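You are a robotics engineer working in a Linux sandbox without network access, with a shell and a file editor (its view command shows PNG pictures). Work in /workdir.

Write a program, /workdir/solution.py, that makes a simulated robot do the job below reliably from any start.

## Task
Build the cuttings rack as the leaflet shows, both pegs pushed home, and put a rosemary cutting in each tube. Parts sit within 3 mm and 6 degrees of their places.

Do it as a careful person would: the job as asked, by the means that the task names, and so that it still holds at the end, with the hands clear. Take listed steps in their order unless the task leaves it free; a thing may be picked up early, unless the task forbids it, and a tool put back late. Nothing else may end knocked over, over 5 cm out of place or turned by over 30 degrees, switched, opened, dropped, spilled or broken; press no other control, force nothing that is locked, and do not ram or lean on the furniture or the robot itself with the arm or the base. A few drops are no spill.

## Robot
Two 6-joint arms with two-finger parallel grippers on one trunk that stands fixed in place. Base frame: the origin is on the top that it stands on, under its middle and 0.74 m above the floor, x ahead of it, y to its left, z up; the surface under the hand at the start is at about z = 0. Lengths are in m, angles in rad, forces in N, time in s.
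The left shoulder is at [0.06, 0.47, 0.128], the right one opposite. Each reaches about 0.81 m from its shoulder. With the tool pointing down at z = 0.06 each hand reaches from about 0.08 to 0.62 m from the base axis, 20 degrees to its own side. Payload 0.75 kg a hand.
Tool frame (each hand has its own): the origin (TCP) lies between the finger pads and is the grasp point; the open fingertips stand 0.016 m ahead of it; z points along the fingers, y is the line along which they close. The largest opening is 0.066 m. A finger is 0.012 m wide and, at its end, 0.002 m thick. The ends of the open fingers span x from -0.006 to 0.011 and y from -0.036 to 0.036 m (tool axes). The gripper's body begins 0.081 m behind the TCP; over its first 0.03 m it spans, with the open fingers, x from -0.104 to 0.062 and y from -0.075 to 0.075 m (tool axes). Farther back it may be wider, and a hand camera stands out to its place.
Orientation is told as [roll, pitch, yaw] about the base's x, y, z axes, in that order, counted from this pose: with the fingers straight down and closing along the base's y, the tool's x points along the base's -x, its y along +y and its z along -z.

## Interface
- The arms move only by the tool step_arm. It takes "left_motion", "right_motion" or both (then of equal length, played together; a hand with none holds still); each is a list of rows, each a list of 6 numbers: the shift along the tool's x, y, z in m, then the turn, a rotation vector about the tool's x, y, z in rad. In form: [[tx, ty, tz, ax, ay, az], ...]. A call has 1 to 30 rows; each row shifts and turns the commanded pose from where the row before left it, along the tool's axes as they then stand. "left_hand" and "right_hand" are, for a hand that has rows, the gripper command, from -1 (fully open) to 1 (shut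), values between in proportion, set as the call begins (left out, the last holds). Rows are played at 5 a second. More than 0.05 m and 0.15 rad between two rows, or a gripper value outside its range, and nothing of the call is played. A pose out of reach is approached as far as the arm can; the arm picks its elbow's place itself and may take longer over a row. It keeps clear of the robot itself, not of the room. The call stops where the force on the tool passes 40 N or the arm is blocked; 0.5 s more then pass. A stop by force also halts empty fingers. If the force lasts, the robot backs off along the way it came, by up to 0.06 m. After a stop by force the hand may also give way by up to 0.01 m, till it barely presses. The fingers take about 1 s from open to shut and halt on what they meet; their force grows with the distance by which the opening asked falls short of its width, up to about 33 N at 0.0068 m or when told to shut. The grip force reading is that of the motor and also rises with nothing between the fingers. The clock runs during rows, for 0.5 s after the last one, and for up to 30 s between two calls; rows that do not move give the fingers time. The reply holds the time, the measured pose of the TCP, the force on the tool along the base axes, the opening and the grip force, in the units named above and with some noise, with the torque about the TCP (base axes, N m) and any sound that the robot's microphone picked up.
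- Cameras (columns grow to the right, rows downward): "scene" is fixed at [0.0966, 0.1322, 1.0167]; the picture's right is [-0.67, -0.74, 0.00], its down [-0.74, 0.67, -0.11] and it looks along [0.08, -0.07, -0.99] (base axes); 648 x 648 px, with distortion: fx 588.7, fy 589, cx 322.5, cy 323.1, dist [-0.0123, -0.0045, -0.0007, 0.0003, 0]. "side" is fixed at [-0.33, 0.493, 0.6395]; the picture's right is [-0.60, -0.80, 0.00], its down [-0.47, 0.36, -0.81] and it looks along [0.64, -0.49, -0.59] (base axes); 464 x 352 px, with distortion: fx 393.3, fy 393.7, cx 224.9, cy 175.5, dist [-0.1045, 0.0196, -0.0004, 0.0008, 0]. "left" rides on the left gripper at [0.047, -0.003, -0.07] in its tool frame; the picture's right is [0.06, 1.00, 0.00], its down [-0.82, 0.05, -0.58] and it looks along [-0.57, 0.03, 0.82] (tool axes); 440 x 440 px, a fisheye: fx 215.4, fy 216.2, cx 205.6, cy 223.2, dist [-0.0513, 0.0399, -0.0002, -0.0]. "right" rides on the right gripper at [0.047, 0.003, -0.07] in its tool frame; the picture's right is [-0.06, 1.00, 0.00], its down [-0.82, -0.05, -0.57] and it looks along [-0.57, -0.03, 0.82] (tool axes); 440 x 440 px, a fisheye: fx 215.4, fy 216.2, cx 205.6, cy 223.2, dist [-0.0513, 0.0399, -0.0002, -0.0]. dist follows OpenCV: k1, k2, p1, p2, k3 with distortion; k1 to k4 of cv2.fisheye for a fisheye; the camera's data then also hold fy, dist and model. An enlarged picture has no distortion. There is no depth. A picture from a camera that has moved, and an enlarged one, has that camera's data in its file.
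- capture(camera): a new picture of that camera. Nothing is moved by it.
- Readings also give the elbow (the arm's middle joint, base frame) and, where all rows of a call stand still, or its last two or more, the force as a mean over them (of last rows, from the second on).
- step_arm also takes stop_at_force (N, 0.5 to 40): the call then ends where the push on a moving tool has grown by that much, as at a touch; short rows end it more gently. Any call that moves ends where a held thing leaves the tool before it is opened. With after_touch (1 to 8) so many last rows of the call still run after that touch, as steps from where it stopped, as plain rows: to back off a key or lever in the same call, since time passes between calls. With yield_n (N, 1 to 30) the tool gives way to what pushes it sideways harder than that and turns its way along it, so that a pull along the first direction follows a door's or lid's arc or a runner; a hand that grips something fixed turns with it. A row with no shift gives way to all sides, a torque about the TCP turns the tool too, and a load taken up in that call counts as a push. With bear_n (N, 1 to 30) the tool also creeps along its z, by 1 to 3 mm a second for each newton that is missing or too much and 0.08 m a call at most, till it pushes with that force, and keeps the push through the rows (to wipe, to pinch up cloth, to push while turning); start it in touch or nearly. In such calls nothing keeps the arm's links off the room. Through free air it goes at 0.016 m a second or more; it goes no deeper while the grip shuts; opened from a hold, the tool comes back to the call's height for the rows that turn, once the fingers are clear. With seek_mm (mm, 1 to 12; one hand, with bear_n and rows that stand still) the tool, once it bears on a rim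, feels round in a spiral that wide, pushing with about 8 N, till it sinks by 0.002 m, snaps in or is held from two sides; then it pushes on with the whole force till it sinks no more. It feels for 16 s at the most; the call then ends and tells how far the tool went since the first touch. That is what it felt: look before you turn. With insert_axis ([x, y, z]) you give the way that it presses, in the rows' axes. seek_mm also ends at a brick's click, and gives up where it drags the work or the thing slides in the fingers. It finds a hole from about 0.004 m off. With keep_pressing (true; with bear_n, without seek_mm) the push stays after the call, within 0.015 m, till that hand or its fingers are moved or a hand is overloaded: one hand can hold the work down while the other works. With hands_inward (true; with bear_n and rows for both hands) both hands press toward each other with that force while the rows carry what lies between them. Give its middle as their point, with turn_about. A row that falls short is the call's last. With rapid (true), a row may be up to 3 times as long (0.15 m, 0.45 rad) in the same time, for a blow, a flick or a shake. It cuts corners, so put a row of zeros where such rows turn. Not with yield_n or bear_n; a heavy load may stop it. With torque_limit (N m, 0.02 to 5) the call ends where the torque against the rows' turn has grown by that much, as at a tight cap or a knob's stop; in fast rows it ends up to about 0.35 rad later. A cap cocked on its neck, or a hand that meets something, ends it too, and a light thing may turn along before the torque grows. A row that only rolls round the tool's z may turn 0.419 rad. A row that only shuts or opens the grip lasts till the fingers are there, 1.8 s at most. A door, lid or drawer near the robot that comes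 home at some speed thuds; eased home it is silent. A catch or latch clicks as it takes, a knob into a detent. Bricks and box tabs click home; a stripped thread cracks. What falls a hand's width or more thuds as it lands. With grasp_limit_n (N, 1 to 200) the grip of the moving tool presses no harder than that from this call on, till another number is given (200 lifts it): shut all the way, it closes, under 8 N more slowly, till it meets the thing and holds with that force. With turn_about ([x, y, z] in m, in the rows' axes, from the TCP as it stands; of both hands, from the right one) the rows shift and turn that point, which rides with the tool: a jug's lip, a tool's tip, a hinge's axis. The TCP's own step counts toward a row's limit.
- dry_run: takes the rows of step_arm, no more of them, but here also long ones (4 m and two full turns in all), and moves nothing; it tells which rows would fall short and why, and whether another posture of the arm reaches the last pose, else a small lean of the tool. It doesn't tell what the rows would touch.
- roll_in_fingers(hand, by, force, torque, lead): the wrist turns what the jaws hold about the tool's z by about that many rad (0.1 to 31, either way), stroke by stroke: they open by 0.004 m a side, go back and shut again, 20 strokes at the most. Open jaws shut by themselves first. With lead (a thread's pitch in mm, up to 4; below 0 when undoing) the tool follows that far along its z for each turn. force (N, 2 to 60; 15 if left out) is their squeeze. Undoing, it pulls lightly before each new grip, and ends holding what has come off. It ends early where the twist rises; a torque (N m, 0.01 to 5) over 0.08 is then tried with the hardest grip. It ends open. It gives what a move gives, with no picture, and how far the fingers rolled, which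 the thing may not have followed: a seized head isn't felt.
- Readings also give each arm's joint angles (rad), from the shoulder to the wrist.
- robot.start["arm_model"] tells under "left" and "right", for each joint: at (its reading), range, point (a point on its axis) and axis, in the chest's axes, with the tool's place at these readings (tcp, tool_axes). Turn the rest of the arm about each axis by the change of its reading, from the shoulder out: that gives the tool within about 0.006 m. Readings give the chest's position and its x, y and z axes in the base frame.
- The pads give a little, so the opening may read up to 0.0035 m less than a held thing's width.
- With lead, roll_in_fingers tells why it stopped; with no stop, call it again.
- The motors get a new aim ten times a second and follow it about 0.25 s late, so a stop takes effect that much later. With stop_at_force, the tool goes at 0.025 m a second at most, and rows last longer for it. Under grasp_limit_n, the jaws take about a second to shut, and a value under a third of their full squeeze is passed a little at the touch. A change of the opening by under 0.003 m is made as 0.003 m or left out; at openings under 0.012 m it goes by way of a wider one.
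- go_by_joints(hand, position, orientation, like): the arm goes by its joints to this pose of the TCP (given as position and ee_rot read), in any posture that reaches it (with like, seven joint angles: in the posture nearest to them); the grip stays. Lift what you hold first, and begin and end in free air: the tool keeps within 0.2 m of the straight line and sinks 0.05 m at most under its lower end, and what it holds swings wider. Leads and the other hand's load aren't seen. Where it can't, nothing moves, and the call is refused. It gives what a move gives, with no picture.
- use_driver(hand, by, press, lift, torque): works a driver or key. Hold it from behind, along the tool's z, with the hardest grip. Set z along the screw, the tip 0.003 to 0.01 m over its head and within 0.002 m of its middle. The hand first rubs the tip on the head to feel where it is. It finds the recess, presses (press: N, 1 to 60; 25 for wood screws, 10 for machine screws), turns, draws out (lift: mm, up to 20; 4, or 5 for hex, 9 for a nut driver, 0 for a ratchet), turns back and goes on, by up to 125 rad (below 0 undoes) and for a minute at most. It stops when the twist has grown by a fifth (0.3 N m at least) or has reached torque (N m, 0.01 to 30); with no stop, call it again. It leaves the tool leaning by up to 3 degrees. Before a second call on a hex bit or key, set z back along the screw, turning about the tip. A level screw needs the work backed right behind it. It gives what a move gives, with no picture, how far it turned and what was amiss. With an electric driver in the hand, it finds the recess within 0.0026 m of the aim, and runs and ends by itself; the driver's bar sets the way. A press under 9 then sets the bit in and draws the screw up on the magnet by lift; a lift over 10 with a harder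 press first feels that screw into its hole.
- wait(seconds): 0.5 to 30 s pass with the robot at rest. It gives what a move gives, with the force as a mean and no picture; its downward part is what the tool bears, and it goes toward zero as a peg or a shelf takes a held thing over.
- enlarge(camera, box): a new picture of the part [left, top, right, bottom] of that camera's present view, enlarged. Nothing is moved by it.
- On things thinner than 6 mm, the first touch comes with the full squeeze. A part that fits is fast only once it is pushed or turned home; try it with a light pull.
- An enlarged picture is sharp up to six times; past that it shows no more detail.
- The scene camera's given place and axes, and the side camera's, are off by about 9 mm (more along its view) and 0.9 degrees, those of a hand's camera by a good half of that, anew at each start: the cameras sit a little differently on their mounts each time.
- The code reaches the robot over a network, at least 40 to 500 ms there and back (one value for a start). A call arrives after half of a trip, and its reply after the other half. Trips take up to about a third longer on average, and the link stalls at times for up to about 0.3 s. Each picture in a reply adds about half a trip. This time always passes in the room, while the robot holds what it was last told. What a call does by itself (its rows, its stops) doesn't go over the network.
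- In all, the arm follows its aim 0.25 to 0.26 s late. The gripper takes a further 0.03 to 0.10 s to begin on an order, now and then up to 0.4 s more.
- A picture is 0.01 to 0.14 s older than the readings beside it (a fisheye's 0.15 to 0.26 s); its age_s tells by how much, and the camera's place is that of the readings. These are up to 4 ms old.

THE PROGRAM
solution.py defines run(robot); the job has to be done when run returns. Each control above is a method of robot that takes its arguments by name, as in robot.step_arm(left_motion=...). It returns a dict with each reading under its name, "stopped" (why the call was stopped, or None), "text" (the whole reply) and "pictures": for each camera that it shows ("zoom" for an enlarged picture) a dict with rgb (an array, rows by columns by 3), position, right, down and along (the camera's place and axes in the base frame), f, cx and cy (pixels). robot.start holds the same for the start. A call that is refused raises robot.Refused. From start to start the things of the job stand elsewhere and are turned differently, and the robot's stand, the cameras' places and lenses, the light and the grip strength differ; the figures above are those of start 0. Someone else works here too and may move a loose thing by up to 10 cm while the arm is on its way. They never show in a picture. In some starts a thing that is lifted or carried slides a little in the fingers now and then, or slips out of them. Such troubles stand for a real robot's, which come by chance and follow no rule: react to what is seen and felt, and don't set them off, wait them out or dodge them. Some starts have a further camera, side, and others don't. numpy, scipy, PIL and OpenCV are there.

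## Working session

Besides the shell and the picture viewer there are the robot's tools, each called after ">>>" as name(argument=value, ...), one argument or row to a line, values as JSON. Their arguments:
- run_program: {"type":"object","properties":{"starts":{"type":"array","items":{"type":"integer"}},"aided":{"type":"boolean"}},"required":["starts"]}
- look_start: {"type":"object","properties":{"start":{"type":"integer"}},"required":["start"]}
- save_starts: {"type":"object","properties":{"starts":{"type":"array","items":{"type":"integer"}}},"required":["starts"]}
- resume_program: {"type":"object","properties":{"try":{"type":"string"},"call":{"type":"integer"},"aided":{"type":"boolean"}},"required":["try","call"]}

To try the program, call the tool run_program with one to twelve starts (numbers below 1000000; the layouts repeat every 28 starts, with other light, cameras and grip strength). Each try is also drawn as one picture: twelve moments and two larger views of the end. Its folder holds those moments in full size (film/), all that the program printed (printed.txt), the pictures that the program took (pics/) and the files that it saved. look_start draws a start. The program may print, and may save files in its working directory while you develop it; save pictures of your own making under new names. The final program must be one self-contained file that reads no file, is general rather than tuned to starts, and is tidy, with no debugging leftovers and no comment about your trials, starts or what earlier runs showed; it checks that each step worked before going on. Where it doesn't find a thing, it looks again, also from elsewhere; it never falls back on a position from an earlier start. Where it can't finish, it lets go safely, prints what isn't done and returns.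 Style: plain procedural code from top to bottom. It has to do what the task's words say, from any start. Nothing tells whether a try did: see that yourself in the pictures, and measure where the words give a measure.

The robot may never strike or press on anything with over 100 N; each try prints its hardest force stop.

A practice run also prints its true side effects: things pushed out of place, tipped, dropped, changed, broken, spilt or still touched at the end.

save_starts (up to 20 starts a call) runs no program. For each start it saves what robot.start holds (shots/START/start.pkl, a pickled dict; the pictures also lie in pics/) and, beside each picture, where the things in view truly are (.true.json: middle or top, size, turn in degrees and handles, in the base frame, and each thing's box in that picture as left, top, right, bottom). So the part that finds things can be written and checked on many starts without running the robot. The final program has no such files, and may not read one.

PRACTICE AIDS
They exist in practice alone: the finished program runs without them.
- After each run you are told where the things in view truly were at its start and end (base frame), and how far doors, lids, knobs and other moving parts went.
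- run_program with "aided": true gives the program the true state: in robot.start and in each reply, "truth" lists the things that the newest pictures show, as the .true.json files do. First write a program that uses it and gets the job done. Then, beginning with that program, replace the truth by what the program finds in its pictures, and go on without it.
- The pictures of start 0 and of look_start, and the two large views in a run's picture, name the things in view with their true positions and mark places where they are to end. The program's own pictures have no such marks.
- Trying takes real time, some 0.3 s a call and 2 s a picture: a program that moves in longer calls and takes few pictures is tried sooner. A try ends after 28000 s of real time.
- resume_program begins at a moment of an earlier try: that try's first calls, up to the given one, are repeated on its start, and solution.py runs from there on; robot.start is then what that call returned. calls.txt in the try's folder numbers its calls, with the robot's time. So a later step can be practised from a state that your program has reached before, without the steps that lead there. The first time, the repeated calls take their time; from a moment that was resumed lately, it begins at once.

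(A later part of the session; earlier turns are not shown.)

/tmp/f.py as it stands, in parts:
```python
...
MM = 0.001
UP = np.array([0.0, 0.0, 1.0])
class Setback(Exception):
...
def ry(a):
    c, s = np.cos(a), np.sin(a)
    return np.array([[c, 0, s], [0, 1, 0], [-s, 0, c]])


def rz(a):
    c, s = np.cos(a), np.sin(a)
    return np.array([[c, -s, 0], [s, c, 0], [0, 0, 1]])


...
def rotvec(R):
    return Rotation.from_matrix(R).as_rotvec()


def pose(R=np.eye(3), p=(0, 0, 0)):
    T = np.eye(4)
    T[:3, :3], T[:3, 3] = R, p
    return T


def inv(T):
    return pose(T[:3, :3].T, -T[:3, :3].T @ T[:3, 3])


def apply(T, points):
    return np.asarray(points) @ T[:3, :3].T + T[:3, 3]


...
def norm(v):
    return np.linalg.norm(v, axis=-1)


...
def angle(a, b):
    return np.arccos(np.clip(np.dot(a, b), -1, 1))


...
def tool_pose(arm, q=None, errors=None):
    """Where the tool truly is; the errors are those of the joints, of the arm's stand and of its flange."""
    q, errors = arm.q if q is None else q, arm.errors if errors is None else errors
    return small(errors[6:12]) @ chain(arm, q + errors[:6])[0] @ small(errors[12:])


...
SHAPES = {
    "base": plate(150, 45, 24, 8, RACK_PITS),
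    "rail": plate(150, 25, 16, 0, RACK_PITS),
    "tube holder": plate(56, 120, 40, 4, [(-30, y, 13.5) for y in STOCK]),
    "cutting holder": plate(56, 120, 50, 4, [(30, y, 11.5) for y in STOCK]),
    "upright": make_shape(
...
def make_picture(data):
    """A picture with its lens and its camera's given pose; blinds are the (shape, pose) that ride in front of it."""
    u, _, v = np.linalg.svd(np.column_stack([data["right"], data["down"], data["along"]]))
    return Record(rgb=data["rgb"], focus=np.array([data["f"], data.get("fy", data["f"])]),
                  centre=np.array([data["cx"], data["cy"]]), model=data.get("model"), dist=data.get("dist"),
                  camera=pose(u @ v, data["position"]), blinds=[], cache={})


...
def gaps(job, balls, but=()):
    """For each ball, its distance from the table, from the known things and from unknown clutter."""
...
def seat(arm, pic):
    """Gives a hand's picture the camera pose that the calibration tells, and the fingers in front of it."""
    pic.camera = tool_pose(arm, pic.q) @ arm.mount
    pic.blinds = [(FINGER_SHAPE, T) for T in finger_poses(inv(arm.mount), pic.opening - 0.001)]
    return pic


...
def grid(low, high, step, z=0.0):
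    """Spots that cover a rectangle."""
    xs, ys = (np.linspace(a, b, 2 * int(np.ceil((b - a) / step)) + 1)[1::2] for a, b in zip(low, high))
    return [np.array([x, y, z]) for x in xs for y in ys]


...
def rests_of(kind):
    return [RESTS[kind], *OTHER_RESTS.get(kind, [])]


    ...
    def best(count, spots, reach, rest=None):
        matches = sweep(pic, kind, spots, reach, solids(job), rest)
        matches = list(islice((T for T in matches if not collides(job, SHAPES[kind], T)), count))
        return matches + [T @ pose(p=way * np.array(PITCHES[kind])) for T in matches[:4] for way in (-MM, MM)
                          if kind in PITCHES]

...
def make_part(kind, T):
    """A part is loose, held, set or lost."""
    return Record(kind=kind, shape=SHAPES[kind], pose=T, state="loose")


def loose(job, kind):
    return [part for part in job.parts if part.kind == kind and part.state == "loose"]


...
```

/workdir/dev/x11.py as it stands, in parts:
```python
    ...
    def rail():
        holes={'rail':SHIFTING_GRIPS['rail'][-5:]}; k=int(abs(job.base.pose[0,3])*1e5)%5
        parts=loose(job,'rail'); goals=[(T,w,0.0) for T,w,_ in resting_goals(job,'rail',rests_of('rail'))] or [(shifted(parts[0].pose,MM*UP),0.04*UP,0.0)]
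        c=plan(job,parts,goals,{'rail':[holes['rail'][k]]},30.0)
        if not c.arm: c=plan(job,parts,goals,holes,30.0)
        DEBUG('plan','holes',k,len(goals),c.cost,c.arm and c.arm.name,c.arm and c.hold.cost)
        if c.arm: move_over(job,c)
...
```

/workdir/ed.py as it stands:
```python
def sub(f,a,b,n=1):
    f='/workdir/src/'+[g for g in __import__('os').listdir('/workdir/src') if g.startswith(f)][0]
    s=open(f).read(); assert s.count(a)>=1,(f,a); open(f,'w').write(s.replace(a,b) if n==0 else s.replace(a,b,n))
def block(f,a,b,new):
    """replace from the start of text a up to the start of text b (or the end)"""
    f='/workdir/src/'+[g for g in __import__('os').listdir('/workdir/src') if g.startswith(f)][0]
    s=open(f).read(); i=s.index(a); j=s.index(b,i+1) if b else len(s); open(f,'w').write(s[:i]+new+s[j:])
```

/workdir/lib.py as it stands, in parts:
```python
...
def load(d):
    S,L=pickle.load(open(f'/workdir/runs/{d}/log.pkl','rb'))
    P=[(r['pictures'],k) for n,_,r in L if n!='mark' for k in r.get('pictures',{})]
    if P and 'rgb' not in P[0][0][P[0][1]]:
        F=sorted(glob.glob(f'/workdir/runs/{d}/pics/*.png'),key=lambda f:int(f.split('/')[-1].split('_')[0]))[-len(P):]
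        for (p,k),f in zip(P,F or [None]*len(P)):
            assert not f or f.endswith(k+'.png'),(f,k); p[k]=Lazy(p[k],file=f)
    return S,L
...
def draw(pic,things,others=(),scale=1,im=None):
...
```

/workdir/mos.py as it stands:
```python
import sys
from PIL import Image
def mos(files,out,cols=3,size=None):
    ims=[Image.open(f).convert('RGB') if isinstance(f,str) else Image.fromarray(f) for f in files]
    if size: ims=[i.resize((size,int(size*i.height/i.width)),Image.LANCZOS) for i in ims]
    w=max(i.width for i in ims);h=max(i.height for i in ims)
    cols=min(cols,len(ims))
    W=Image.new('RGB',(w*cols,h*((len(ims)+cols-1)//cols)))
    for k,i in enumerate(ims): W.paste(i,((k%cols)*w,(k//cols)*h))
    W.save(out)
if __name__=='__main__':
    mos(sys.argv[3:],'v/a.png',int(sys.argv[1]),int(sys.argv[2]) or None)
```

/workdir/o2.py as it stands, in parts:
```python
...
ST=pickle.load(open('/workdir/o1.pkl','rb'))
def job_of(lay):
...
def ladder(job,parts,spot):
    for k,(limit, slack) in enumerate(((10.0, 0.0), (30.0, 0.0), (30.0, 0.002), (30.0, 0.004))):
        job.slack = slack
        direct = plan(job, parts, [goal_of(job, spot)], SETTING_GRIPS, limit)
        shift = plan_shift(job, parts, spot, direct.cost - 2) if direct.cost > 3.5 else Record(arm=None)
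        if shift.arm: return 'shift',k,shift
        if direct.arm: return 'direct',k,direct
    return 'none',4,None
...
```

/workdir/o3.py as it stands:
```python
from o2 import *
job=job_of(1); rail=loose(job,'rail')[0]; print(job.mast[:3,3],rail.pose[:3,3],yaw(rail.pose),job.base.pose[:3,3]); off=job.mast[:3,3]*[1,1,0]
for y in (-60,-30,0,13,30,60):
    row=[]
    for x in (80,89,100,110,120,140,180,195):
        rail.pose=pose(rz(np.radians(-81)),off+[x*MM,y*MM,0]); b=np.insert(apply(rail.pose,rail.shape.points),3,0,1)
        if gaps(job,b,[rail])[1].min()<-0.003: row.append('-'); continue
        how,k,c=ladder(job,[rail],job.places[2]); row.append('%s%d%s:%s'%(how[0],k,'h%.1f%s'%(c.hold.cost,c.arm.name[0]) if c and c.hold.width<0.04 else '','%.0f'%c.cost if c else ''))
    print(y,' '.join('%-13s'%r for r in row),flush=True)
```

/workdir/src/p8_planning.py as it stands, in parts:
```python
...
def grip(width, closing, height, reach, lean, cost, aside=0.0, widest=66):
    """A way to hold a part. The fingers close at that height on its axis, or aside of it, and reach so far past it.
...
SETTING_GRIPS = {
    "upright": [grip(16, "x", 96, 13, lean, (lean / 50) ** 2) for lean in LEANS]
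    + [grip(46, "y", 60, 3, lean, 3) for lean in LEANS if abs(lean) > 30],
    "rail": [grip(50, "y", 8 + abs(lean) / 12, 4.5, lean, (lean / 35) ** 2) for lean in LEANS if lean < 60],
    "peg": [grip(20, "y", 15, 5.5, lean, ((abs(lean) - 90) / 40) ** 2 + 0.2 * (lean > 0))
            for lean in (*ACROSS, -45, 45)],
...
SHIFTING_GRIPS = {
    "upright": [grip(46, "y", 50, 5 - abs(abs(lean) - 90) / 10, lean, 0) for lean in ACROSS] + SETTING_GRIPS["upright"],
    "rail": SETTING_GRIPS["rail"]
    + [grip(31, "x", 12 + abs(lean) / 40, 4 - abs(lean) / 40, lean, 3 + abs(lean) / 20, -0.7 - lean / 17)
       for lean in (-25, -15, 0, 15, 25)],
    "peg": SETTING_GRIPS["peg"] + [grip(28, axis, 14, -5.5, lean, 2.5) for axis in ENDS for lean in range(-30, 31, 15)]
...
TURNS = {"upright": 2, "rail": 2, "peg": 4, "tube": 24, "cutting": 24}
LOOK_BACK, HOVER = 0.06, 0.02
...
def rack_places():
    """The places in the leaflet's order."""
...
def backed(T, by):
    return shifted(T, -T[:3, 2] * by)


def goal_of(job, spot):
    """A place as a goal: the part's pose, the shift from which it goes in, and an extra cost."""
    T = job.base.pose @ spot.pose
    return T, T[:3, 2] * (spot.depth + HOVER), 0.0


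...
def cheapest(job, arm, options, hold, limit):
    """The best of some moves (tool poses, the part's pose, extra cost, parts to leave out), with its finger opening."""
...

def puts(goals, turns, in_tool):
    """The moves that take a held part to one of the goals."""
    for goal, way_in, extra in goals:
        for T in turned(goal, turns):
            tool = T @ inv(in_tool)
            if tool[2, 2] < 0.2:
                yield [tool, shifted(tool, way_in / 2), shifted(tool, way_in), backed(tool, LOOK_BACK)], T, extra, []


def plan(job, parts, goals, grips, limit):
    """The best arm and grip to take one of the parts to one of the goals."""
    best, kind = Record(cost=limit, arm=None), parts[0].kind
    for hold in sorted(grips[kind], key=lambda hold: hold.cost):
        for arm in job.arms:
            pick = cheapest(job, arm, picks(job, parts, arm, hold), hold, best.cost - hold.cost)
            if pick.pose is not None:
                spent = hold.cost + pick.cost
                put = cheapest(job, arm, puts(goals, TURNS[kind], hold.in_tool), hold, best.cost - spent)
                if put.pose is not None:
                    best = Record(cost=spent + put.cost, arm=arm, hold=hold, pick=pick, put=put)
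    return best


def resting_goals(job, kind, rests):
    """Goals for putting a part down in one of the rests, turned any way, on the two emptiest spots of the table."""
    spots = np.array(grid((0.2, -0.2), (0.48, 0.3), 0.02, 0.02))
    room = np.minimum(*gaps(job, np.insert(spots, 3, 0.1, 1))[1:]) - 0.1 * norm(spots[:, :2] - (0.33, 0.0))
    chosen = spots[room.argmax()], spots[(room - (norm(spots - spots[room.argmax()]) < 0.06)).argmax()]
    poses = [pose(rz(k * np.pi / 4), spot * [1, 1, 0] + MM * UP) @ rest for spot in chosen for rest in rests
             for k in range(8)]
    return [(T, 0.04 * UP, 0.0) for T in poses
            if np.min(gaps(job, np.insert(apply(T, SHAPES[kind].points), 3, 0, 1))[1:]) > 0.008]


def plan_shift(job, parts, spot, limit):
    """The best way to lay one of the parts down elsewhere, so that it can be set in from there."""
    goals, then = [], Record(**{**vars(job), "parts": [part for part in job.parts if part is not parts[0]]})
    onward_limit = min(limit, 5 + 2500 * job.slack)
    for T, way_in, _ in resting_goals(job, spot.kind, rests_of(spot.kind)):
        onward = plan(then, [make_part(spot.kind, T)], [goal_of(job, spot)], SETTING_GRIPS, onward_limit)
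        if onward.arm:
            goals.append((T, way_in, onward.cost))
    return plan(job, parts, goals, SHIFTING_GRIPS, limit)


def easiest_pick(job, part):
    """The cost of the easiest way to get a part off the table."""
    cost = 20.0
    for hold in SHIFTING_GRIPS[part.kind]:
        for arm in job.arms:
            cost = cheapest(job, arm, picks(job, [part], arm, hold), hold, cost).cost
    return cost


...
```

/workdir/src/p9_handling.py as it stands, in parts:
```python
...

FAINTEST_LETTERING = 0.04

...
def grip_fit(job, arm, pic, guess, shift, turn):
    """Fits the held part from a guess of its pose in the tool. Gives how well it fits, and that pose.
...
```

```bash
cd /workdir && python - <<'E'
from ed import *
sub('p9','FAINTEST_LETTERING = 0.04','FAINTEST_LETTERING = 0.1')
sub('p8','grip(31, "x", 12 +','grip(27, "x", 12 +')
block('p8','def resting_goals(','def easiest_pick(','''def resting_goals(job, kind, rests):
    """Goals for putting a part down in one of the rests, turned any way, on the two emptiest spots that take it."""
    spots, chosen, goals = np.array(grid((0.12, -0.2), (0.48, 0.3), 0.02, 0.02)), [], []
    room = np.minimum(*gaps(job, np.insert(spots, 3, 0.1, 1))[1:]) - 0.1 * norm(spots[:, :2] - (0.33, 0.0))
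    for _, spot in sorted(zip(room - (spots[:, 0] < 0.19), spots), key=lambda option: -option[0]):
        if len(chosen) < 2 and all(norm(spot - other) > 0.059 for other in chosen):
            poses = [pose(rz(k * np.pi / 4), spot * [1, 1, 0] + MM * UP) @ rest for rest in rests for k in range(8)]
            fitting = [(T, 0.04 * UP, 0.0) for T in poses
                       if np.min(gaps(job, np.insert(apply(T, SHAPES[kind].points[::3]), 3, 0, 1))[1:]) > 0.008]
            chosen, goals = chosen + [spot] * bool(fitting), goals + fitting
    return goals


def plan_shift(job, parts, spot, limit):
    """The best way to lay one of the parts down elsewhere, so that it can be set in from there."""
    goals, then = [], Record(**{**vars(job), "parts": [part for part in job.parts if part is not parts[0]]})
    onward_limit = min(limit, 5 + 2500 * job.slack)
    for T, way_in, _ in resting_goals(then if spot.kind == "rail" else job, spot.kind, rests_of(spot.kind)):
        onward = plan(then, [make_part(spot.kind, T)], [goal_of(job, spot)], SETTING_GRIPS, onward_limit)
        if onward.arm:
            goals.append((T, way_in, onward.cost))
    return plan(job, parts, goals, SHIFTING_GRIPS, limit)


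''')
sub('p8','''spots, chosen, goals = np.array(grid((0.12, -0.2)''','''spots, chosen, goals = np.array(grid((0.2, -0.2)''')
sub('p8','zip(room - (spots[:, 0] < 0.19), spots)','zip(room, spots)')
sub('p8','''def puts(goals, turns, in_tool):
    """The moves that take a held part to one of the goals."""''','''def puts(goals, turns, in_tool, but=()):
    """The moves that take a held part to one of the goals."""''')
sub('p8','backed(tool, LOOK_BACK)], T, extra, []','backed(tool, LOOK_BACK)], T, extra, but')
sub('p8','''                spent = hold.cost + pick.cost
                put = cheapest(job, arm, puts(goals, TURNS[kind], hold.in_tool), hold, best.cost - spent)
''','''                spent = hold.cost + pick.cost
                put = cheapest(job, arm, puts(goals, TURNS[kind], hold.in_tool, pick.parts[:1]), hold, best.cost - spent)
''')
E
cat > o5.py <<'E'
# rail pushed tight against whatever is in its way
from o2 import *
from collections import Counter
res=[]
for lay in sorted(ST)[int(sys.argv[1])::2]:
    job=job_of(lay); rail=loose(job,'rail')[0]; T0=rail.pose; row=[]
    for sgn in (1,-1):
        for turn in (0,1):
            R=T0 if not turn else pose(job.base.pose[:3,:3],T0[:3,3])
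            def clear(T): return gaps(job,np.insert(apply(T,rail.shape.points),3,0,1),[rail])[1].min()
            if clear(R)<0.003: continue
            T=R
            for k in range(60):
                N=T@pose(p=(0,sgn*0.002,0))
                if clear(N)<0.002: break
                T=N
            rail.pose=T; t=time.time(); how,k,c=ladder(job,[rail],job.places[2]); rail.pose=T0
            row.append('%s%d%s(%.0f,%.0f)%s %.0fs'%(how[0],k,'h' if c and c.hold.width<0.04 else '',*T[:2,3]*1000,'%.0f'%c.cost if c else '',time.time()-t)); res.append((how,k))
    print(lay,' | '.join(row),flush=True)
print(Counter(res))
E
(OMP_NUM_THREADS=1 timeout 300 python o5.py 0 > o2a.txt 2>&1 & OMP_NUM_THREADS=1 timeout 300 python o5.py 1 > o2b.txt 2>&1; wait); cat o2a.txt o2b.txt; python o3.py
```

```text
0 d0(341,114)0 0s | d0(457,115)0 0s
2 d0(489,73)1 0s | d0(457,91)0 0s | d0(387,78)0 0s | s0h(363,64)5 3s
6 d0(372,100)3 0s | d0(430,97)1 0s | d0(432,100)2 0s | s0h(358,103)3 1s
8 s0h(312,77)3 3s | d0(360,78)0 0s | d0(364,76)0 0s | s0h(306,76)3 3s
10 d0(441,18)1 0s | d0(445,9)1 0s | d0(392,10)0 0s | s0h(354,21)6 1s
12 d0(347,211)0 0s | d0(448,196)0 0s
14 d0(386,25)0 0s | d0(228,-1)0 0s | d0(229,-7)1 0s | d0(394,24)0 0s
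16 d0(404,6)0 0s | d0(362,5)0 0s
18 s0h(297,73)3 4s | d0(402,65)0 0s | d0(398,65)0 0s | s0h(290,71)3 4s
22 
24 d0(453,56)1 0s | s0h(286,19)4 1s | d0(325,62)0 0s | d0(379,74)0 0s
27 d0(439,108)0 0s | d0(449,105)3 0s | s0h(335,100)3 1s | s0h(325,103)3 1s
Counter({('direct', 0): 28, ('shift', 0): 10})
1 s0h(183,75)3 1s | s0h(61,57)4 1s | s0h(61,57)4 1s | s0h(185,75)3 1s
5 
7 d0(454,-111)4 1s | d0(446,-115)0 0s | d0(368,-112)3 0s | s0h(354,-108)3 1s
9 d0(341,16)0 0s | d0(455,13)4 0s
11 s0h(263,4)3 1s | d0(381,4)0 0s | d0(381,4)0 0s | s0h(261,3)3 1s
13 d0(417,3)1 0s | s0h(278,35)4 1s | d0(294,17)0 0s | d0(383,-4)0 0s
15 d0(435,79)0 0s | d0(416,75)0 0s | s0h(262,110)3 1s | s0h(255,122)3 1s
17 d0(404,104)0 0s | d0(437,107)0 0s | d0(460,104)3 0s | s0h(378,95)3 4s
19 d0(411,92)0 0s | s0h(333,90)3 4s | d0(376,100)0 0s | d0(435,98)0 0s
23 d0(443,215)1 0s | d0(374,189)0 0s | d0(299,196)0 0s | d0(290,239)2 0s
26 d0(413,5)0 0s | d0(481,5)5 4s | d0(479,5)4 3s | d0(411,5)0 0s
Counter({('direct', 0): 26, ('shift', 0): 12})
[-0.014 -0.002 -0.   ] [0.108 0.064 0.   ] -81.81372708226134 [0.262 0.046 0.   ]
-60 -             -             -             -             -             -             -             -            
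-30 -             -             -             -             -             -             -             -            
0 s0h4.2l:4     s0h3.8l:4     d0:5          -             -             -             -             -            
13 s0h4.2l:4     s0h3.8l:4     s0h3.8l:4     d0:2          d0:1          d0:0          d0:0          s0h3.0l:3    
30 s0h4.2l:4     s0h3.8l:4     s0h3.8l:4     d0:2          d0:0          d0:0          d0:0          s0h3.0l:3    
60 d0:3          d0:3          d0:1          d0:0          d0:0          d0:0          d0:0          s0h3.0l:3    
```

```bash
cd /workdir && cat > o6.py <<'E'
from lib import *
ims=[]
for d in ('041_start138','041_start135','041_start57','041_start78','041_start124','041_start71','041_start140','041_start141'):
    S,L=load(d); print(d); ref=None
    for i,(name,k,r) in enumerate(L):
        if name=='mark' and k[0]=='press' and k[1] in('plain','zoom'):
            a=Record(**r['arms'][k[2]=='right']); a.held=make_part('tube',np.eye(4)); data=list(L[i+1][2]['pictures'].values())[0]
            pic=make_picture(data); pic.q,pic.opening=a.q,a.opening; seat(a,pic)
            job=Record(parts=[Record(kind=kk,shape=SHAPES[kk],state=s,pose=T) for kk,s,T in r['parts']],places=rack_places(),arms=[a])
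            def desc(T):
                sw=np.degrees(rotvec((T@inv(a.hold.in_tool))[:3,:3])[1]); p=apply(inv(T),a.hold.pad)*1000
                return '%5.1f/%5.1f'%(p[2],sw)
            fits=[grip_fit(job,a,pic,a.in_tool,0.0015,0.04),grip_fit(job,a,pic,a.in_tool,0.007,0.2)]
            pad=pose(p=a.hold.pad)
            alts=[grip_fit(job,a,pic,pad@pose(ry(sw))@inv(pad)@a.in_tool@pose(p=UP*dz),0.004,0.1) for sw in (-0.15,0,0.15) for dz in (-0.007,0,0.007)]
            off=[f for f in alts if abs(apply(inv(f[1]),a.hold.pad)[2]-apply(inv(a.in_tool),a.hold.pad)[2])>0.003 or angle(f[1][:3,2],a.in_tool[:3,2])>0.05]
            bad=max(off,key=lambda f:f[0]) if off else None
            print('  ',k[1].ljust(5),pic.rgb.shape[0],'prior',desc(a.in_tool),' '.join('%.2f %s'%(f[0],desc(f[1])) for f in fits),'| best other', '%.2f %s'%(bad[0],desc(bad[1])) if bad else None)
            if d[-3:] in('138','135') and len([1 for x in ims if x[0]==d])<4: ims.append((d,cv2.resize(draw(pic,[(SHAPES['tube'],tool_pose(a)@fits[0][1])],scale=1),(440,440))))
cv2.imwrite('v/a.png',np.vstack([np.hstack([x[1] for x in ims[:4]]),np.hstack([x[1] for x in ims[4:8]])])[...,::-1])
E
time python o6.py
```

```text
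041_start138
   plain 440 prior 109.7/ -1.1 0.45 109.7/ -1.0 0.47 108.9/ -1.7 | best other 0.35 107.9/ -9.5
   zoom  440 prior 109.7/ -1.1 0.47 110.0/ -1.0 0.51 108.2/ -2.1 | best other 0.45 113.2/ -0.7
   plain 440 prior 109.7/ -1.1 0.40 109.5/ -4.9 0.42 108.0/ -6.6 | best other 0.44 105.7/ -7.6
   zoom  440 prior 109.7/ -1.1 0.44 108.7/ -1.9 0.49 108.1/ -2.1 | best other 0.43 107.5/ -5.9
   plain 440 prior 109.7/ -1.1 0.58 108.8/ -1.8 0.61 108.4/ -2.0 | best other None
   zoom  440 prior 109.7/ -1.1 0.71 108.3/ -2.0 0.72 108.2/ -2.1 | best other None
   plain 440 prior 109.7/ -1.1 0.64 108.8/ -1.9 0.67 108.4/ -2.0 | best other 0.55 106.6/ -3.5
   zoom  440 prior 109.7/ -1.1 0.70 108.2/ -1.7 0.71 108.0/ -1.7 | best other 0.61 106.3/ -2.5
041_start135
   plain 440 prior 108.4/ -0.7 0.61 108.3/ -0.7 0.61 108.3/ -0.7 | best other None
   zoom  440 prior 108.4/ -0.7 0.71 107.9/ -0.7 0.70 107.9/ -0.7 | best other None
   plain 440 prior 108.4/ -0.7 0.64 108.1/ -0.6 0.65 108.0/ -0.6 | best other 0.40 107.6/ -5.4
   zoom  440 prior 108.4/ -0.7 0.72 108.0/ -0.7 0.38 107.9/ -8.4 | best other 0.50 107.1/ -5.2
   plain 440 prior 108.4/ -0.7 0.67 108.1/ -0.7 0.67 108.0/ -0.7 | best other None
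   zoom  440 prior 108.4/ -0.7 0.70 108.0/ -1.0 0.71 108.0/ -1.0 | best other None
   plain 440 prior 108.4/ -0.7 0.63 108.3/ -0.6 0.63 108.3/ -0.6 | best other 0.50 104.8/ -0.9
   zoom  440 prior 108.4/ -0.7 0.69 108.1/ -1.0 0.70 108.0/ -1.1 | best other None
041_start57
   plain 440 prior 108.3/ -0.8 0.50 108.0/ -0.9 0.49 107.8/ -0.9 | best other 0.40 105.8/ -6.9
   zoom  440 prior 108.3/ -0.8 0.63 107.5/ -1.0 0.63 107.4/ -1.1 | best other None
   plain 440 prior 108.3/ -0.8 0.52 109.2/ -6.5 0.57 113.6/ -4.4 | best other 0.58 113.8/ -4.2
   zoom  440 prior 108.3/ -0.8 0.46 109.6/ -7.0 0.52 114.4/ -4.5 | best other 0.52 114.4/ -4.5
   plain 440 prior 108.3/ -0.8 0.66 108.2/ -0.7 0.66 108.1/ -0.7 | best other None
   zoom  440 prior 108.3/ -0.8 0.76 108.1/ -0.7 0.76 108.1/ -0.7 | best other None
   plain 440 prior 108.3/ -0.8 0.64 108.3/ -0.7 0.66 108.0/ -0.8 | best other None
   zoom  440 prior 108.3/ -0.8 0.67 108.2/ -0.7 0.67 108.1/ -0.7 | best other None
041_start78
   plain 440 prior 108.1/ -0.1 0.66 107.5/ -0.2 0.65 107.4/ -0.2 | best other None
   zoom  440 prior 108.1/ -0.1 0.64 107.1/ -0.3 0.65 106.9/ -0.3 | best other None
   plain 440 prior 108.1/ -0.1 0.73 107.4/ -0.1 0.73 107.2/ -0.1 | best other None
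   zoom  440 prior 108.1/ -0.1 0.76 106.9/ -0.3 0.76 106.8/ -0.3 | best other None
   plain 440 prior 108.1/ -0.1 0.71 107.3/ -0.0 0.73 107.1/ -0.1 | best other None
   zoom  440 prior 108.1/ -0.1 0.76 107.0/ -0.2 0.76 106.9/ -0.3 | best other None
   plain 440 prior 108.1/ -0.1 0.71 107.5/ -0.2 0.72 107.3/ -0.2 | best other None
   zoom  440 prior 108.1/ -0.1 0.66 107.1/ -0.5 0.65 107.0/ -0.4 | best other None
041_start124
   plain 440 prior 109.0/ -0.6 0.48 108.5/ -0.7 0.36 113.7/  3.9 | best other 0.46 112.4/ -0.1
   zoom  440 prior 109.0/ -0.6 0.54 108.2/ -0.8 0.54 108.0/ -0.8 | best other 0.44 112.1/  0.2
   plain 440 prior 109.0/ -0.6 0.71 108.4/ -0.6 0.70 108.3/ -0.7 | best other None
   zoom  440 prior 109.0/ -0.6 0.67 108.0/ -0.8 0.67 107.9/ -0.8 | best other None
   plain 440 prior 109.0/ -0.6 0.39 108.1/ -3.8 0.43 107.2/ -6.6 | best other 0.43 109.7/ -6.3
   zoom  440 prior 109.0/ -0.6 0.55 107.8/ -0.8 0.55 107.7/ -0.8 | best other None
   plain 440 prior 109.0/ -0.6 0.40 109.3/ -3.4 0.37 109.3/ -8.1 | best other 0.38 112.6/ -6.7
   zoom  440 prior 109.0/ -0.6 0.60 108.0/ -0.9 0.60 107.9/ -0.9 | best other 0.40 110.0/-12.6
041_start71
   plain 440 prior 107.0/ -0.9 0.62 106.6/ -1.1 0.62 106.5/ -1.1 | best other 0.56 103.7/ -1.5
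   zoom  440 prior 107.0/ -0.9 0.70 106.8/ -1.0 0.71 106.7/ -1.0 | best other None
   plain 440 prior 107.0/ -0.9 0.57 107.7/ -3.7 0.65 109.1/  0.2 | best other None
   zoom  440 prior 107.0/ -0.9 0.73 108.7/  0.1 0.73 108.8/  0.1 | best other None
   plain 440 prior 107.0/ -0.9 0.73 108.7/  0.1 0.74 109.0/  0.2 | best other None
   zoom  440 prior 107.0/ -0.9 0.77 108.7/  0.1 0.76 108.8/  0.1 | best other None
   plain 440 prior 107.0/ -0.9 0.65 108.8/  0.2 0.67 109.2/  0.3 | best other None
   zoom  440 prior 107.0/ -0.9 0.74 108.9/  0.0 0.74 109.0/  0.1 | best other None
041_start140
   plain 440 prior 108.0/  0.8 0.63 107.7/  0.8 0.63 107.6/  0.7 | best other None
   zoom  440 prior 108.0/  0.8 0.65 107.6/  0.7 0.65 107.5/  0.7 | best other None
   plain 440 prior 108.0/  0.8 0.68 107.6/  0.8 0.41 110.1/ -7.9 | best other 0.44 105.7/ -3.2
   zoom  440 prior 108.0/  0.8 0.73 107.4/  0.7 0.72 107.4/  0.7 | best other None
   plain 440 prior 108.0/  0.8 0.60 107.7/  0.7 0.60 107.7/  0.7 | best other None
   zoom  440 prior 108.0/  0.8 0.53 107.4/  0.7 0.53 107.3/  0.7 | best other 0.57 111.4/  1.5
   plain 440 prior 108.0/  0.8 0.49 108.3/ -1.0 0.47 109.4/ -2.7 | best other 0.50 110.4/ -3.4
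   zoom  440 prior 108.0/  0.8 0.65 107.4/  0.7 0.64 107.3/  0.7 | best other None
041_start141
   plain 440 prior 108.2/ -2.0 0.61 108.0/ -2.2 0.58 106.9/ -2.5 | best other None
   zoom  440 prior 108.2/ -2.0 0.68 107.2/ -2.5 0.68 107.1/ -2.6 | best other None
   plain 440 prior 108.2/ -2.0 0.53 108.0/ -2.3 0.53 107.8/ -2.3 | best other None
   zoom  440 prior 108.2/ -2.0 0.59 107.3/ -2.5 0.60 107.1/ -2.5 | best other None
   plain 440 prior 108.2/ -2.0 0.76 107.5/ -2.4 0.76 107.2/ -2.5 | best other None
   zoom  440 prior 108.2/ -2.0 0.78 107.1/ -2.5 0.78 107.0/ -2.6 | best other None
   plain 440 prior 108.2/ -2.0 0.64 107.7/ -2.3 0.64 107.4/ -2.4 | best other None
   zoom  440 prior 108.2/ -2.0 0.67 107.3/ -2.5 0.68 107.2/ -2.5 | best other None
real	1m59.407s
user	3m31.094s
sys	0m12.789s
```

```bash
cd /workdir && cat > o7.py <<'E'
from lib import *
for d in sys.argv[1:]:
    S,L=load(d); print(d); ref=None
    for i,(name,k,r) in enumerate(L):
        if name=='mark' and k[0]=='press' and k[1] in('zoom',):
            a=Record(**r['arms'][k[2]=='right']); a.held=make_part('tube',np.eye(4)); data=list(L[i+1][2]['pictures'].values())[0]
            pic=make_picture(data); pic.q,pic.opening=a.q,a.opening; seat(a,pic)
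            job=Record(parts=[Record(kind=kk,shape=SHAPES[kk],state=s,pose=T) for kk,s,T in r['parts']],places=rack_places(),arms=[a])
            def desc(T):
                sw=np.degrees(rotvec((T@inv(a.hold.in_tool))[:3,:3])[1]); p=apply(inv(T),a.hold.pad)*1000
                return '%5.1f/%5.1f'%(p[2],sw)
            if ref is None: ref=grip_fit(job,a,pic,a.in_tool,0.0015,0.04)[1]
            pad=pose(p=a.hold.pad); row=[]
            for name,G in (('same',ref),('swung4',pad@pose(ry(0.07))@inv(pad)@ref),('swung-8',pad@pose(ry(-0.14))@inv(pad)@ref),('slid4',ref@pose(p=UP*0.004))):
                fits=[grip_fit(job,a,pic,G,s,t) for s,t in ((0.0005,0.006),(0.0015,0.04),(0.007,0.2))]
                row.append(name+' '+' '.join('%.2f %s'%(f[0],desc(f[1])) for f in fits))
            print('   '+' | '.join(row))
E
(OMP_NUM_THREADS=1 python o7.py 041_start138 041_start57 041_start140 > o2a.txt & OMP_NUM_THREADS=1 python o7.py 041_start135 041_start124 041_start71 > o2b.txt; wait); cat o2a.txt o2b.txt
```

```text
041_start138
   same 0.47 110.1/ -1.0 0.45 109.9/ -0.9 0.51 108.2/ -2.1 | swung4 0.31 109.8/  3.0 0.46 110.1/ -0.8 0.52 108.2/ -2.1 | swung-8 0.33 109.8/ -8.9 0.40 110.0/ -5.3 0.50 108.2/ -2.1 | slid4 0.37 106.1/ -0.7 0.51 108.1/ -2.1 0.51 108.1/ -2.1
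   same 0.41 110.3/ -1.1 0.42 109.0/ -1.8 0.49 108.1/ -2.1 | swung4 0.28 110.3/  2.9 0.41 109.2/ -1.7 0.49 108.1/ -2.1 | swung-8 0.30 110.1/ -9.0 0.41 108.8/ -7.5 0.44 107.5/ -6.5 | slid4 0.38 106.6/ -0.9 0.49 108.1/ -2.1 0.44 107.6/ -6.2
   same 0.46 110.6/ -1.3 0.71 108.3/ -2.0 0.72 108.2/ -2.1 | swung4 0.37 109.9/  3.0 0.71 108.4/ -2.0 0.72 108.2/ -2.1 | swung-8 0.31 110.1/ -9.0 0.71 108.3/ -2.1 0.72 108.2/ -2.1 | slid4 0.45 106.4/ -0.8 0.72 108.1/ -2.1 0.72 108.1/ -2.1
   same 0.47 110.6/ -1.2 0.69 108.3/ -1.7 0.72 108.0/ -1.7 | swung4 0.36 109.9/  2.9 0.69 108.3/ -1.5 0.71 108.0/ -1.7 | swung-8 0.44 109.9/ -8.9 0.67 108.2/ -2.1 0.71 108.0/ -1.7 | slid4 0.34 106.5/ -1.0 0.70 108.0/ -1.8 0.71 108.0/ -1.7
041_start57
   same 0.63 107.5/ -1.0 0.63 107.4/ -1.1 0.63 107.4/ -1.1 | swung4 0.33 107.7/  2.9 0.63 107.4/ -1.0 0.63 107.4/ -1.1 | swung-8 0.34 107.2/ -9.0 0.35 106.9/ -8.2 0.63 107.4/ -1.1 | slid4 0.45 103.9/ -0.8 0.59 106.9/ -1.2 0.63 107.4/ -1.1
   same 0.51 107.8/ -0.8 0.51 108.0/ -0.7 0.52 114.4/ -4.5 | swung4 0.27 108.0/  2.9 0.51 108.0/ -0.7 0.52 114.3/ -4.4 | swung-8 0.44 107.5/ -9.1 0.40 106.0/ -7.7 0.52 114.4/ -4.5 | slid4 0.32 103.3/ -1.1 0.48 107.5/ -0.9 0.52 114.3/ -4.5
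   same 0.75 107.9/ -0.8 0.76 108.0/ -0.7 0.76 108.1/ -0.7 | swung4 0.37 108.1/  2.8 0.76 108.1/ -0.7 0.76 108.1/ -0.7 | swung-8 0.39 107.3/ -9.0 0.76 108.0/ -0.8 0.76 108.1/ -0.7 | slid4 0.47 104.0/ -1.0 0.74 107.8/ -0.8 0.76 108.1/ -0.7
   same 0.65 107.8/ -0.8 0.67 108.1/ -0.7 0.67 108.1/ -0.7 | swung4 0.40 108.0/  2.9 0.67 108.1/ -0.7 0.67 108.1/ -0.7 | swung-8 0.41 107.5/ -9.0 0.67 108.0/ -0.8 0.67 108.1/ -0.7 | slid4 0.44 103.8/ -0.7 0.62 107.4/ -0.9 0.67 108.1/ -0.7
041_start140
   same 0.65 107.5/  0.7 0.65 107.5/  0.7 0.64 107.5/  0.7 | swung4 0.36 107.7/  4.6 0.64 107.5/  0.7 0.64 107.5/  0.7 | swung-8 0.33 107.1/ -7.2 0.62 107.5/  0.0 0.65 107.5/  0.7 | slid4 0.44 104.0/  0.7 0.61 107.2/  0.6 0.64 107.5/  0.7
   same 0.73 107.4/  0.7 0.73 107.3/  0.7 0.73 107.3/  0.7 | swung4 0.26 107.6/  4.7 0.72 107.4/  0.7 0.72 107.3/  0.7 | swung-8 0.36 107.1/ -7.2 0.43 106.0/ -4.0 0.72 107.3/  0.7 | slid4 0.52 103.9/  0.7 0.72 107.2/  0.7 0.72 107.3/  0.7
   same 0.52 107.4/  0.7 0.55 107.6/  0.1 0.56 111.4/  1.5 | swung4 0.35 107.7/  4.6 0.53 107.6/  0.3 0.57 111.4/  1.5 | swung-8 0.38 107.2/ -7.3 0.53 106.3/ -2.3 0.53 107.3/  0.7 | slid4 0.37 104.3/  0.7 0.51 107.1/  0.7 0.52 107.3/  0.7
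   same 0.64 107.4/  0.7 0.64 107.3/  0.7 0.64 107.3/  0.7 | swung4 0.39 107.7/  4.7 0.65 107.3/  0.7 0.64 107.3/  0.7 | swung-8 0.34 107.2/ -7.2 0.64 107.3/  0.6 0.65 107.3/  0.7 | slid4 0.46 104.2/  0.6 0.64 107.1/  0.7 0.64 107.3/  0.7
041_start135
   same 0.71 107.9/ -0.7 0.70 107.9/ -0.7 0.70 107.9/ -0.7 | swung4 0.50 108.0/  3.4 0.70 107.9/ -0.6 0.71 107.9/ -0.7 | swung-8 0.40 107.6/ -8.6 0.70 107.9/ -0.8 0.56 107.5/  0.6 | slid4 0.49 104.1/ -0.7 0.69 107.6/ -0.7 0.71 107.9/ -0.7
   same 0.72 107.9/ -0.7 0.73 107.9/ -0.7 0.40 107.8/ -8.2 | swung4 0.42 108.2/  3.2 0.72 107.9/ -0.7 0.38 107.8/ -7.6 | swung-8 0.36 107.6/ -8.6 0.72 107.9/ -0.8 0.72 107.9/ -0.7 | slid4 0.43 104.2/ -0.8 0.71 107.7/ -0.8 0.49 106.8/ -5.2
   same 0.70 108.0/ -0.9 0.71 108.0/ -1.0 0.70 108.0/ -1.0 | swung4 0.43 108.2/  3.3 0.70 108.0/ -1.0 0.70 108.0/ -1.0 | swung-8 0.39 107.5/ -8.6 0.70 108.0/ -1.2 0.70 108.0/ -1.1 | slid4 0.47 104.2/ -0.9 0.70 107.8/ -1.1 0.70 108.0/ -1.0
   same 0.71 108.0/ -0.8 0.69 108.0/ -1.0 0.69 108.0/ -1.0 | swung4 0.42 108.0/  3.3 0.70 108.1/ -0.9 0.69 108.1/ -1.0 | swung-8 0.38 107.5/ -8.6 0.68 108.0/ -1.2 0.59 105.7/ -1.8 | slid4 0.52 104.4/ -0.7 0.68 107.8/ -1.1 0.70 108.0/ -1.1
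041_start124
   same 0.55 108.1/ -0.8 0.55 108.1/ -0.8 0.55 108.0/ -0.8 | swung4 0.34 108.1/  3.2 0.54 108.1/ -0.8 0.55 108.0/ -0.8 | swung-8 0.26 107.8/ -8.7 0.37 107.5/ -6.9 0.55 108.0/ -0.8 | slid4 0.47 104.3/ -0.7 0.49 106.7/ -1.0 0.55 108.0/ -0.8
   same 0.66 108.0/ -0.8 0.67 107.9/ -0.8 0.67 107.9/ -0.9 | swung4 0.43 108.3/  3.1 0.67 107.9/ -0.8 0.67 107.9/ -0.9 | swung-8 0.34 107.7/ -8.7 0.67 107.9/ -0.9 0.67 107.9/ -0.8 | slid4 0.49 104.7/ -0.9 0.67 107.7/ -0.9 0.67 107.9/ -0.9
   same 0.54 107.9/ -0.8 0.55 107.7/ -0.8 0.55 107.7/ -0.8 | swung4 0.25 108.2/  3.2 0.55 107.8/ -0.8 0.55 107.7/ -0.8 | swung-8 0.33 107.6/ -8.7 0.55 107.7/ -0.9 0.43 108.4/ -0.6 | slid4 0.43 104.7/ -0.9 0.54 107.3/ -0.9 0.55 107.7/ -0.8
   same 0.59 108.0/ -0.9 0.60 107.9/ -0.9 0.60 107.9/ -0.9 | swung4 0.27 108.3/  3.2 0.59 108.0/ -0.9 0.60 107.9/ -0.9 | swung-8 0.30 107.7/ -8.8 0.31 108.6/-10.6 0.36 109.9/-11.8 | slid4 0.40 104.7/ -0.9 0.59 107.7/ -1.0 0.41 112.0/ -6.7
041_start71
   same 0.70 106.8/ -1.0 0.70 106.7/ -1.0 0.71 106.7/ -1.0 | swung4 0.35 106.9/  3.2 0.70 106.8/ -0.9 0.71 106.7/ -1.0 | swung-8 0.30 106.4/ -8.9 0.70 106.5/ -1.2 0.71 106.7/ -1.0 | slid4 0.51 103.2/ -1.1 0.70 106.3/ -1.2 0.71 106.7/ -1.0
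   same 0.53 106.9/ -0.8 0.73 108.7/  0.1 0.73 108.8/  0.1 | swung4 0.40 107.2/  2.9 0.73 108.7/  0.1 0.73 108.8/  0.1 | swung-8 0.32 106.6/ -9.0 0.53 107.3/ -4.3 0.73 108.8/  0.1 | slid4 0.50 103.1/ -0.9 0.71 108.5/  0.0 0.73 108.8/  0.1
   same 0.53 107.1/ -0.9 0.76 108.7/  0.1 0.76 108.8/  0.1 | swung4 0.37 106.9/  3.0 0.76 108.7/  0.1 0.76 108.8/  0.1 | swung-8 0.34 106.6/ -8.9 0.76 108.6/  0.1 0.76 108.8/  0.1 | slid4 0.47 103.1/ -0.9 0.73 108.4/  0.0 0.76 108.8/  0.1
   same 0.57 107.1/ -1.0 0.74 108.9/  0.0 0.74 109.0/  0.1 | swung4 0.33 107.1/  3.0 0.74 108.9/  0.1 0.74 109.0/  0.1 | swung-8 0.36 106.6/ -8.9 0.71 108.8/ -0.3 0.74 109.0/  0.1 | slid4 0.54 103.1/ -0.8 0.70 108.6/ -0.1 0.74 109.0/  0.1
```

```bash
cd /workdir; ls; ls src; wc -l src/*; cat mk.sh; cat ed.py
```

```text
a1.py
a2.py
a3.py
a4.py
a5.py
a6.py
a7.py
b1.py
b10.py
b11.py
b12.py
b2.py
b3.py
b4.py
b5.py
b6.py
b7.py
b8.py
b9.py
c1.py
c10.py
c11.py
c12.py
c13.py
c2.py
c3.py
c4.py
c5.py
c6.py
c7.py
c8.py
c9.py
cal13.pkl
chk.py
cmp.py
d1.py
d2.py
d3.py
d4.py
d5.py
d6.py
d7.py
d8.py
dev
dims.py
e1.py
e10.py
e2.py
e3.py
e4.py
e5.py
e6.py
e7.py
e8.py
e9.py
ed.py
f1.py
f2.py
final_v1.py
final_v2.py
final_v3.py
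fing.pkl
fr.pkl
fr2.py
g1.py
g2.py
g3.py
g4.py
g5.py
g6.py
g7.py
g8.py
h1.py
h2.py
h3.py
h4.py
h5.py
h6.py
k1.py
k2.py
k3.py
k4.py
k5.py
k6.py
lib.py
lint.py
located.pkl
m1.py
m2.py
m3.py
m4.py
m5.py
m6.py
m7.py
m8.py
m9.py
mk.sh
mkfinal.py
mkres.py
mos.py
n1.py
n1_034_start124.pkl
n1_034_start128.pkl
n1a.txt
n1b.txt
n2.py
n3.py
n3a.pkl
n3b.pkl
n4.py
n5.py
n6.py
n7.py
n8.py
o1.pkl
o1.py
o2.py
o2a.txt
o2b.txt
o3.py
o4.py
o5.py
o6.py
o7.py
pg.py
pics
q1.py
q2.py
q3.py
q4.py
q5.py
runs
salv.py
shots
show.py
solution.py
src
src_bak1
src_bak10
src_bak2
src_bak3
src_bak4
src_bak5
src_bak6
src_bak7
src_bak8
src_bak9
start0
t1.py
t10.py
t2.py
t3.py
t4.py
t5.py
t6.py
t7.py
t8.py
t9.py
tr.py
tubes.pkl
v
w13.pkl
p1_geometry.py
p2_shapes.py
p3_pictures.py
p4_motion.py
p5_looking.py
p6_finding.py
p7_calibrating.py
p8_planning.py
p9_handling.py
pz_main.py
   153 src/p1_geometry.py
   152 src/p2_shapes.py
   200 src/p3_pictures.py
   188 src/p4_motion.py
    46 src/p5_looking.py
   308 src/p6_finding.py
   115 src/p7_calibrating.py
   237 src/p8_planning.py
   421 src/p9_handling.py
   219 src/pz_main.py
  2039 total
cd /workdir; cat src/p*.py dev/rec.py > solution.py; python -c "import ast;ast.parse(open('solution.py').read())"
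def sub(f,a,b,n=1):
    f='/workdir/src/'+[g for g in __import__('os').listdir('/workdir/src') if g.startswith(f)][0]
    s=open(f).read(); assert s.count(a)>=1,(f,a); open(f,'w').write(s.replace(a,b) if n==0 else s.replace(a,b,n))
def block(f,a,b,new):
    """replace from the start of text a up to the start of text b (or the end)"""
    f='/workdir/src/'+[g for g in __import__('os').listdir('/workdir/src') if g.startswith(f)][0]
    s=open(f).read(); i=s.index(a); j=s.index(b,i+1) if b else len(s); open(f,'w').write(s[:i]+new+s[j:])
```

```bash
cd /workdir; grep -n "measure_grip\|hand_picture\|def check_grip\|def take_aim" src/*.py
```

```text
src/p5_looking.py:3:def hand_picture(job, arm, around=None, radius=None):
src/p7_calibrating.py:79:            pics.append(hand_picture(job, arm))
src/p9_handling.py:21:    return hand_picture(job, found[0], point, radius)
src/p9_handling.py:52:    score, T = appraise(job, [hand_picture(job, arm)], part.kind, part.pose, spread, [part])
src/p9_handling.py:81:def measure_grip(job, arm, pic, in_free_air=False):
src/p9_handling.py:103:def check_grip(job, arm, pic):
src/p9_handling.py:104:    if not measure_grip(job, arm, pic, True):
src/p9_handling.py:233:    check_grip(job, arm, hand_picture(job, arm))
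src/p9_handling.py:252:    measure_grip(job, arm, hand_picture(job, arm))
src/p9_handling.py:271:def take_aim(job, arm, spot, local):
src/p9_handling.py:273:    pic = hand_picture(job, arm)
src/p9_handling.py:348:        measure_grip(job, arm, hand_picture(job, arm))
src/p9_handling.py:370:        measure_grip(job, arm, hand_picture(job, arm))
src/p9_handling.py:377:    check_seats(job, [spot], hand_picture(job, arm))
src/p9_handling.py:398:        pic = hand_picture(job, arm)
```

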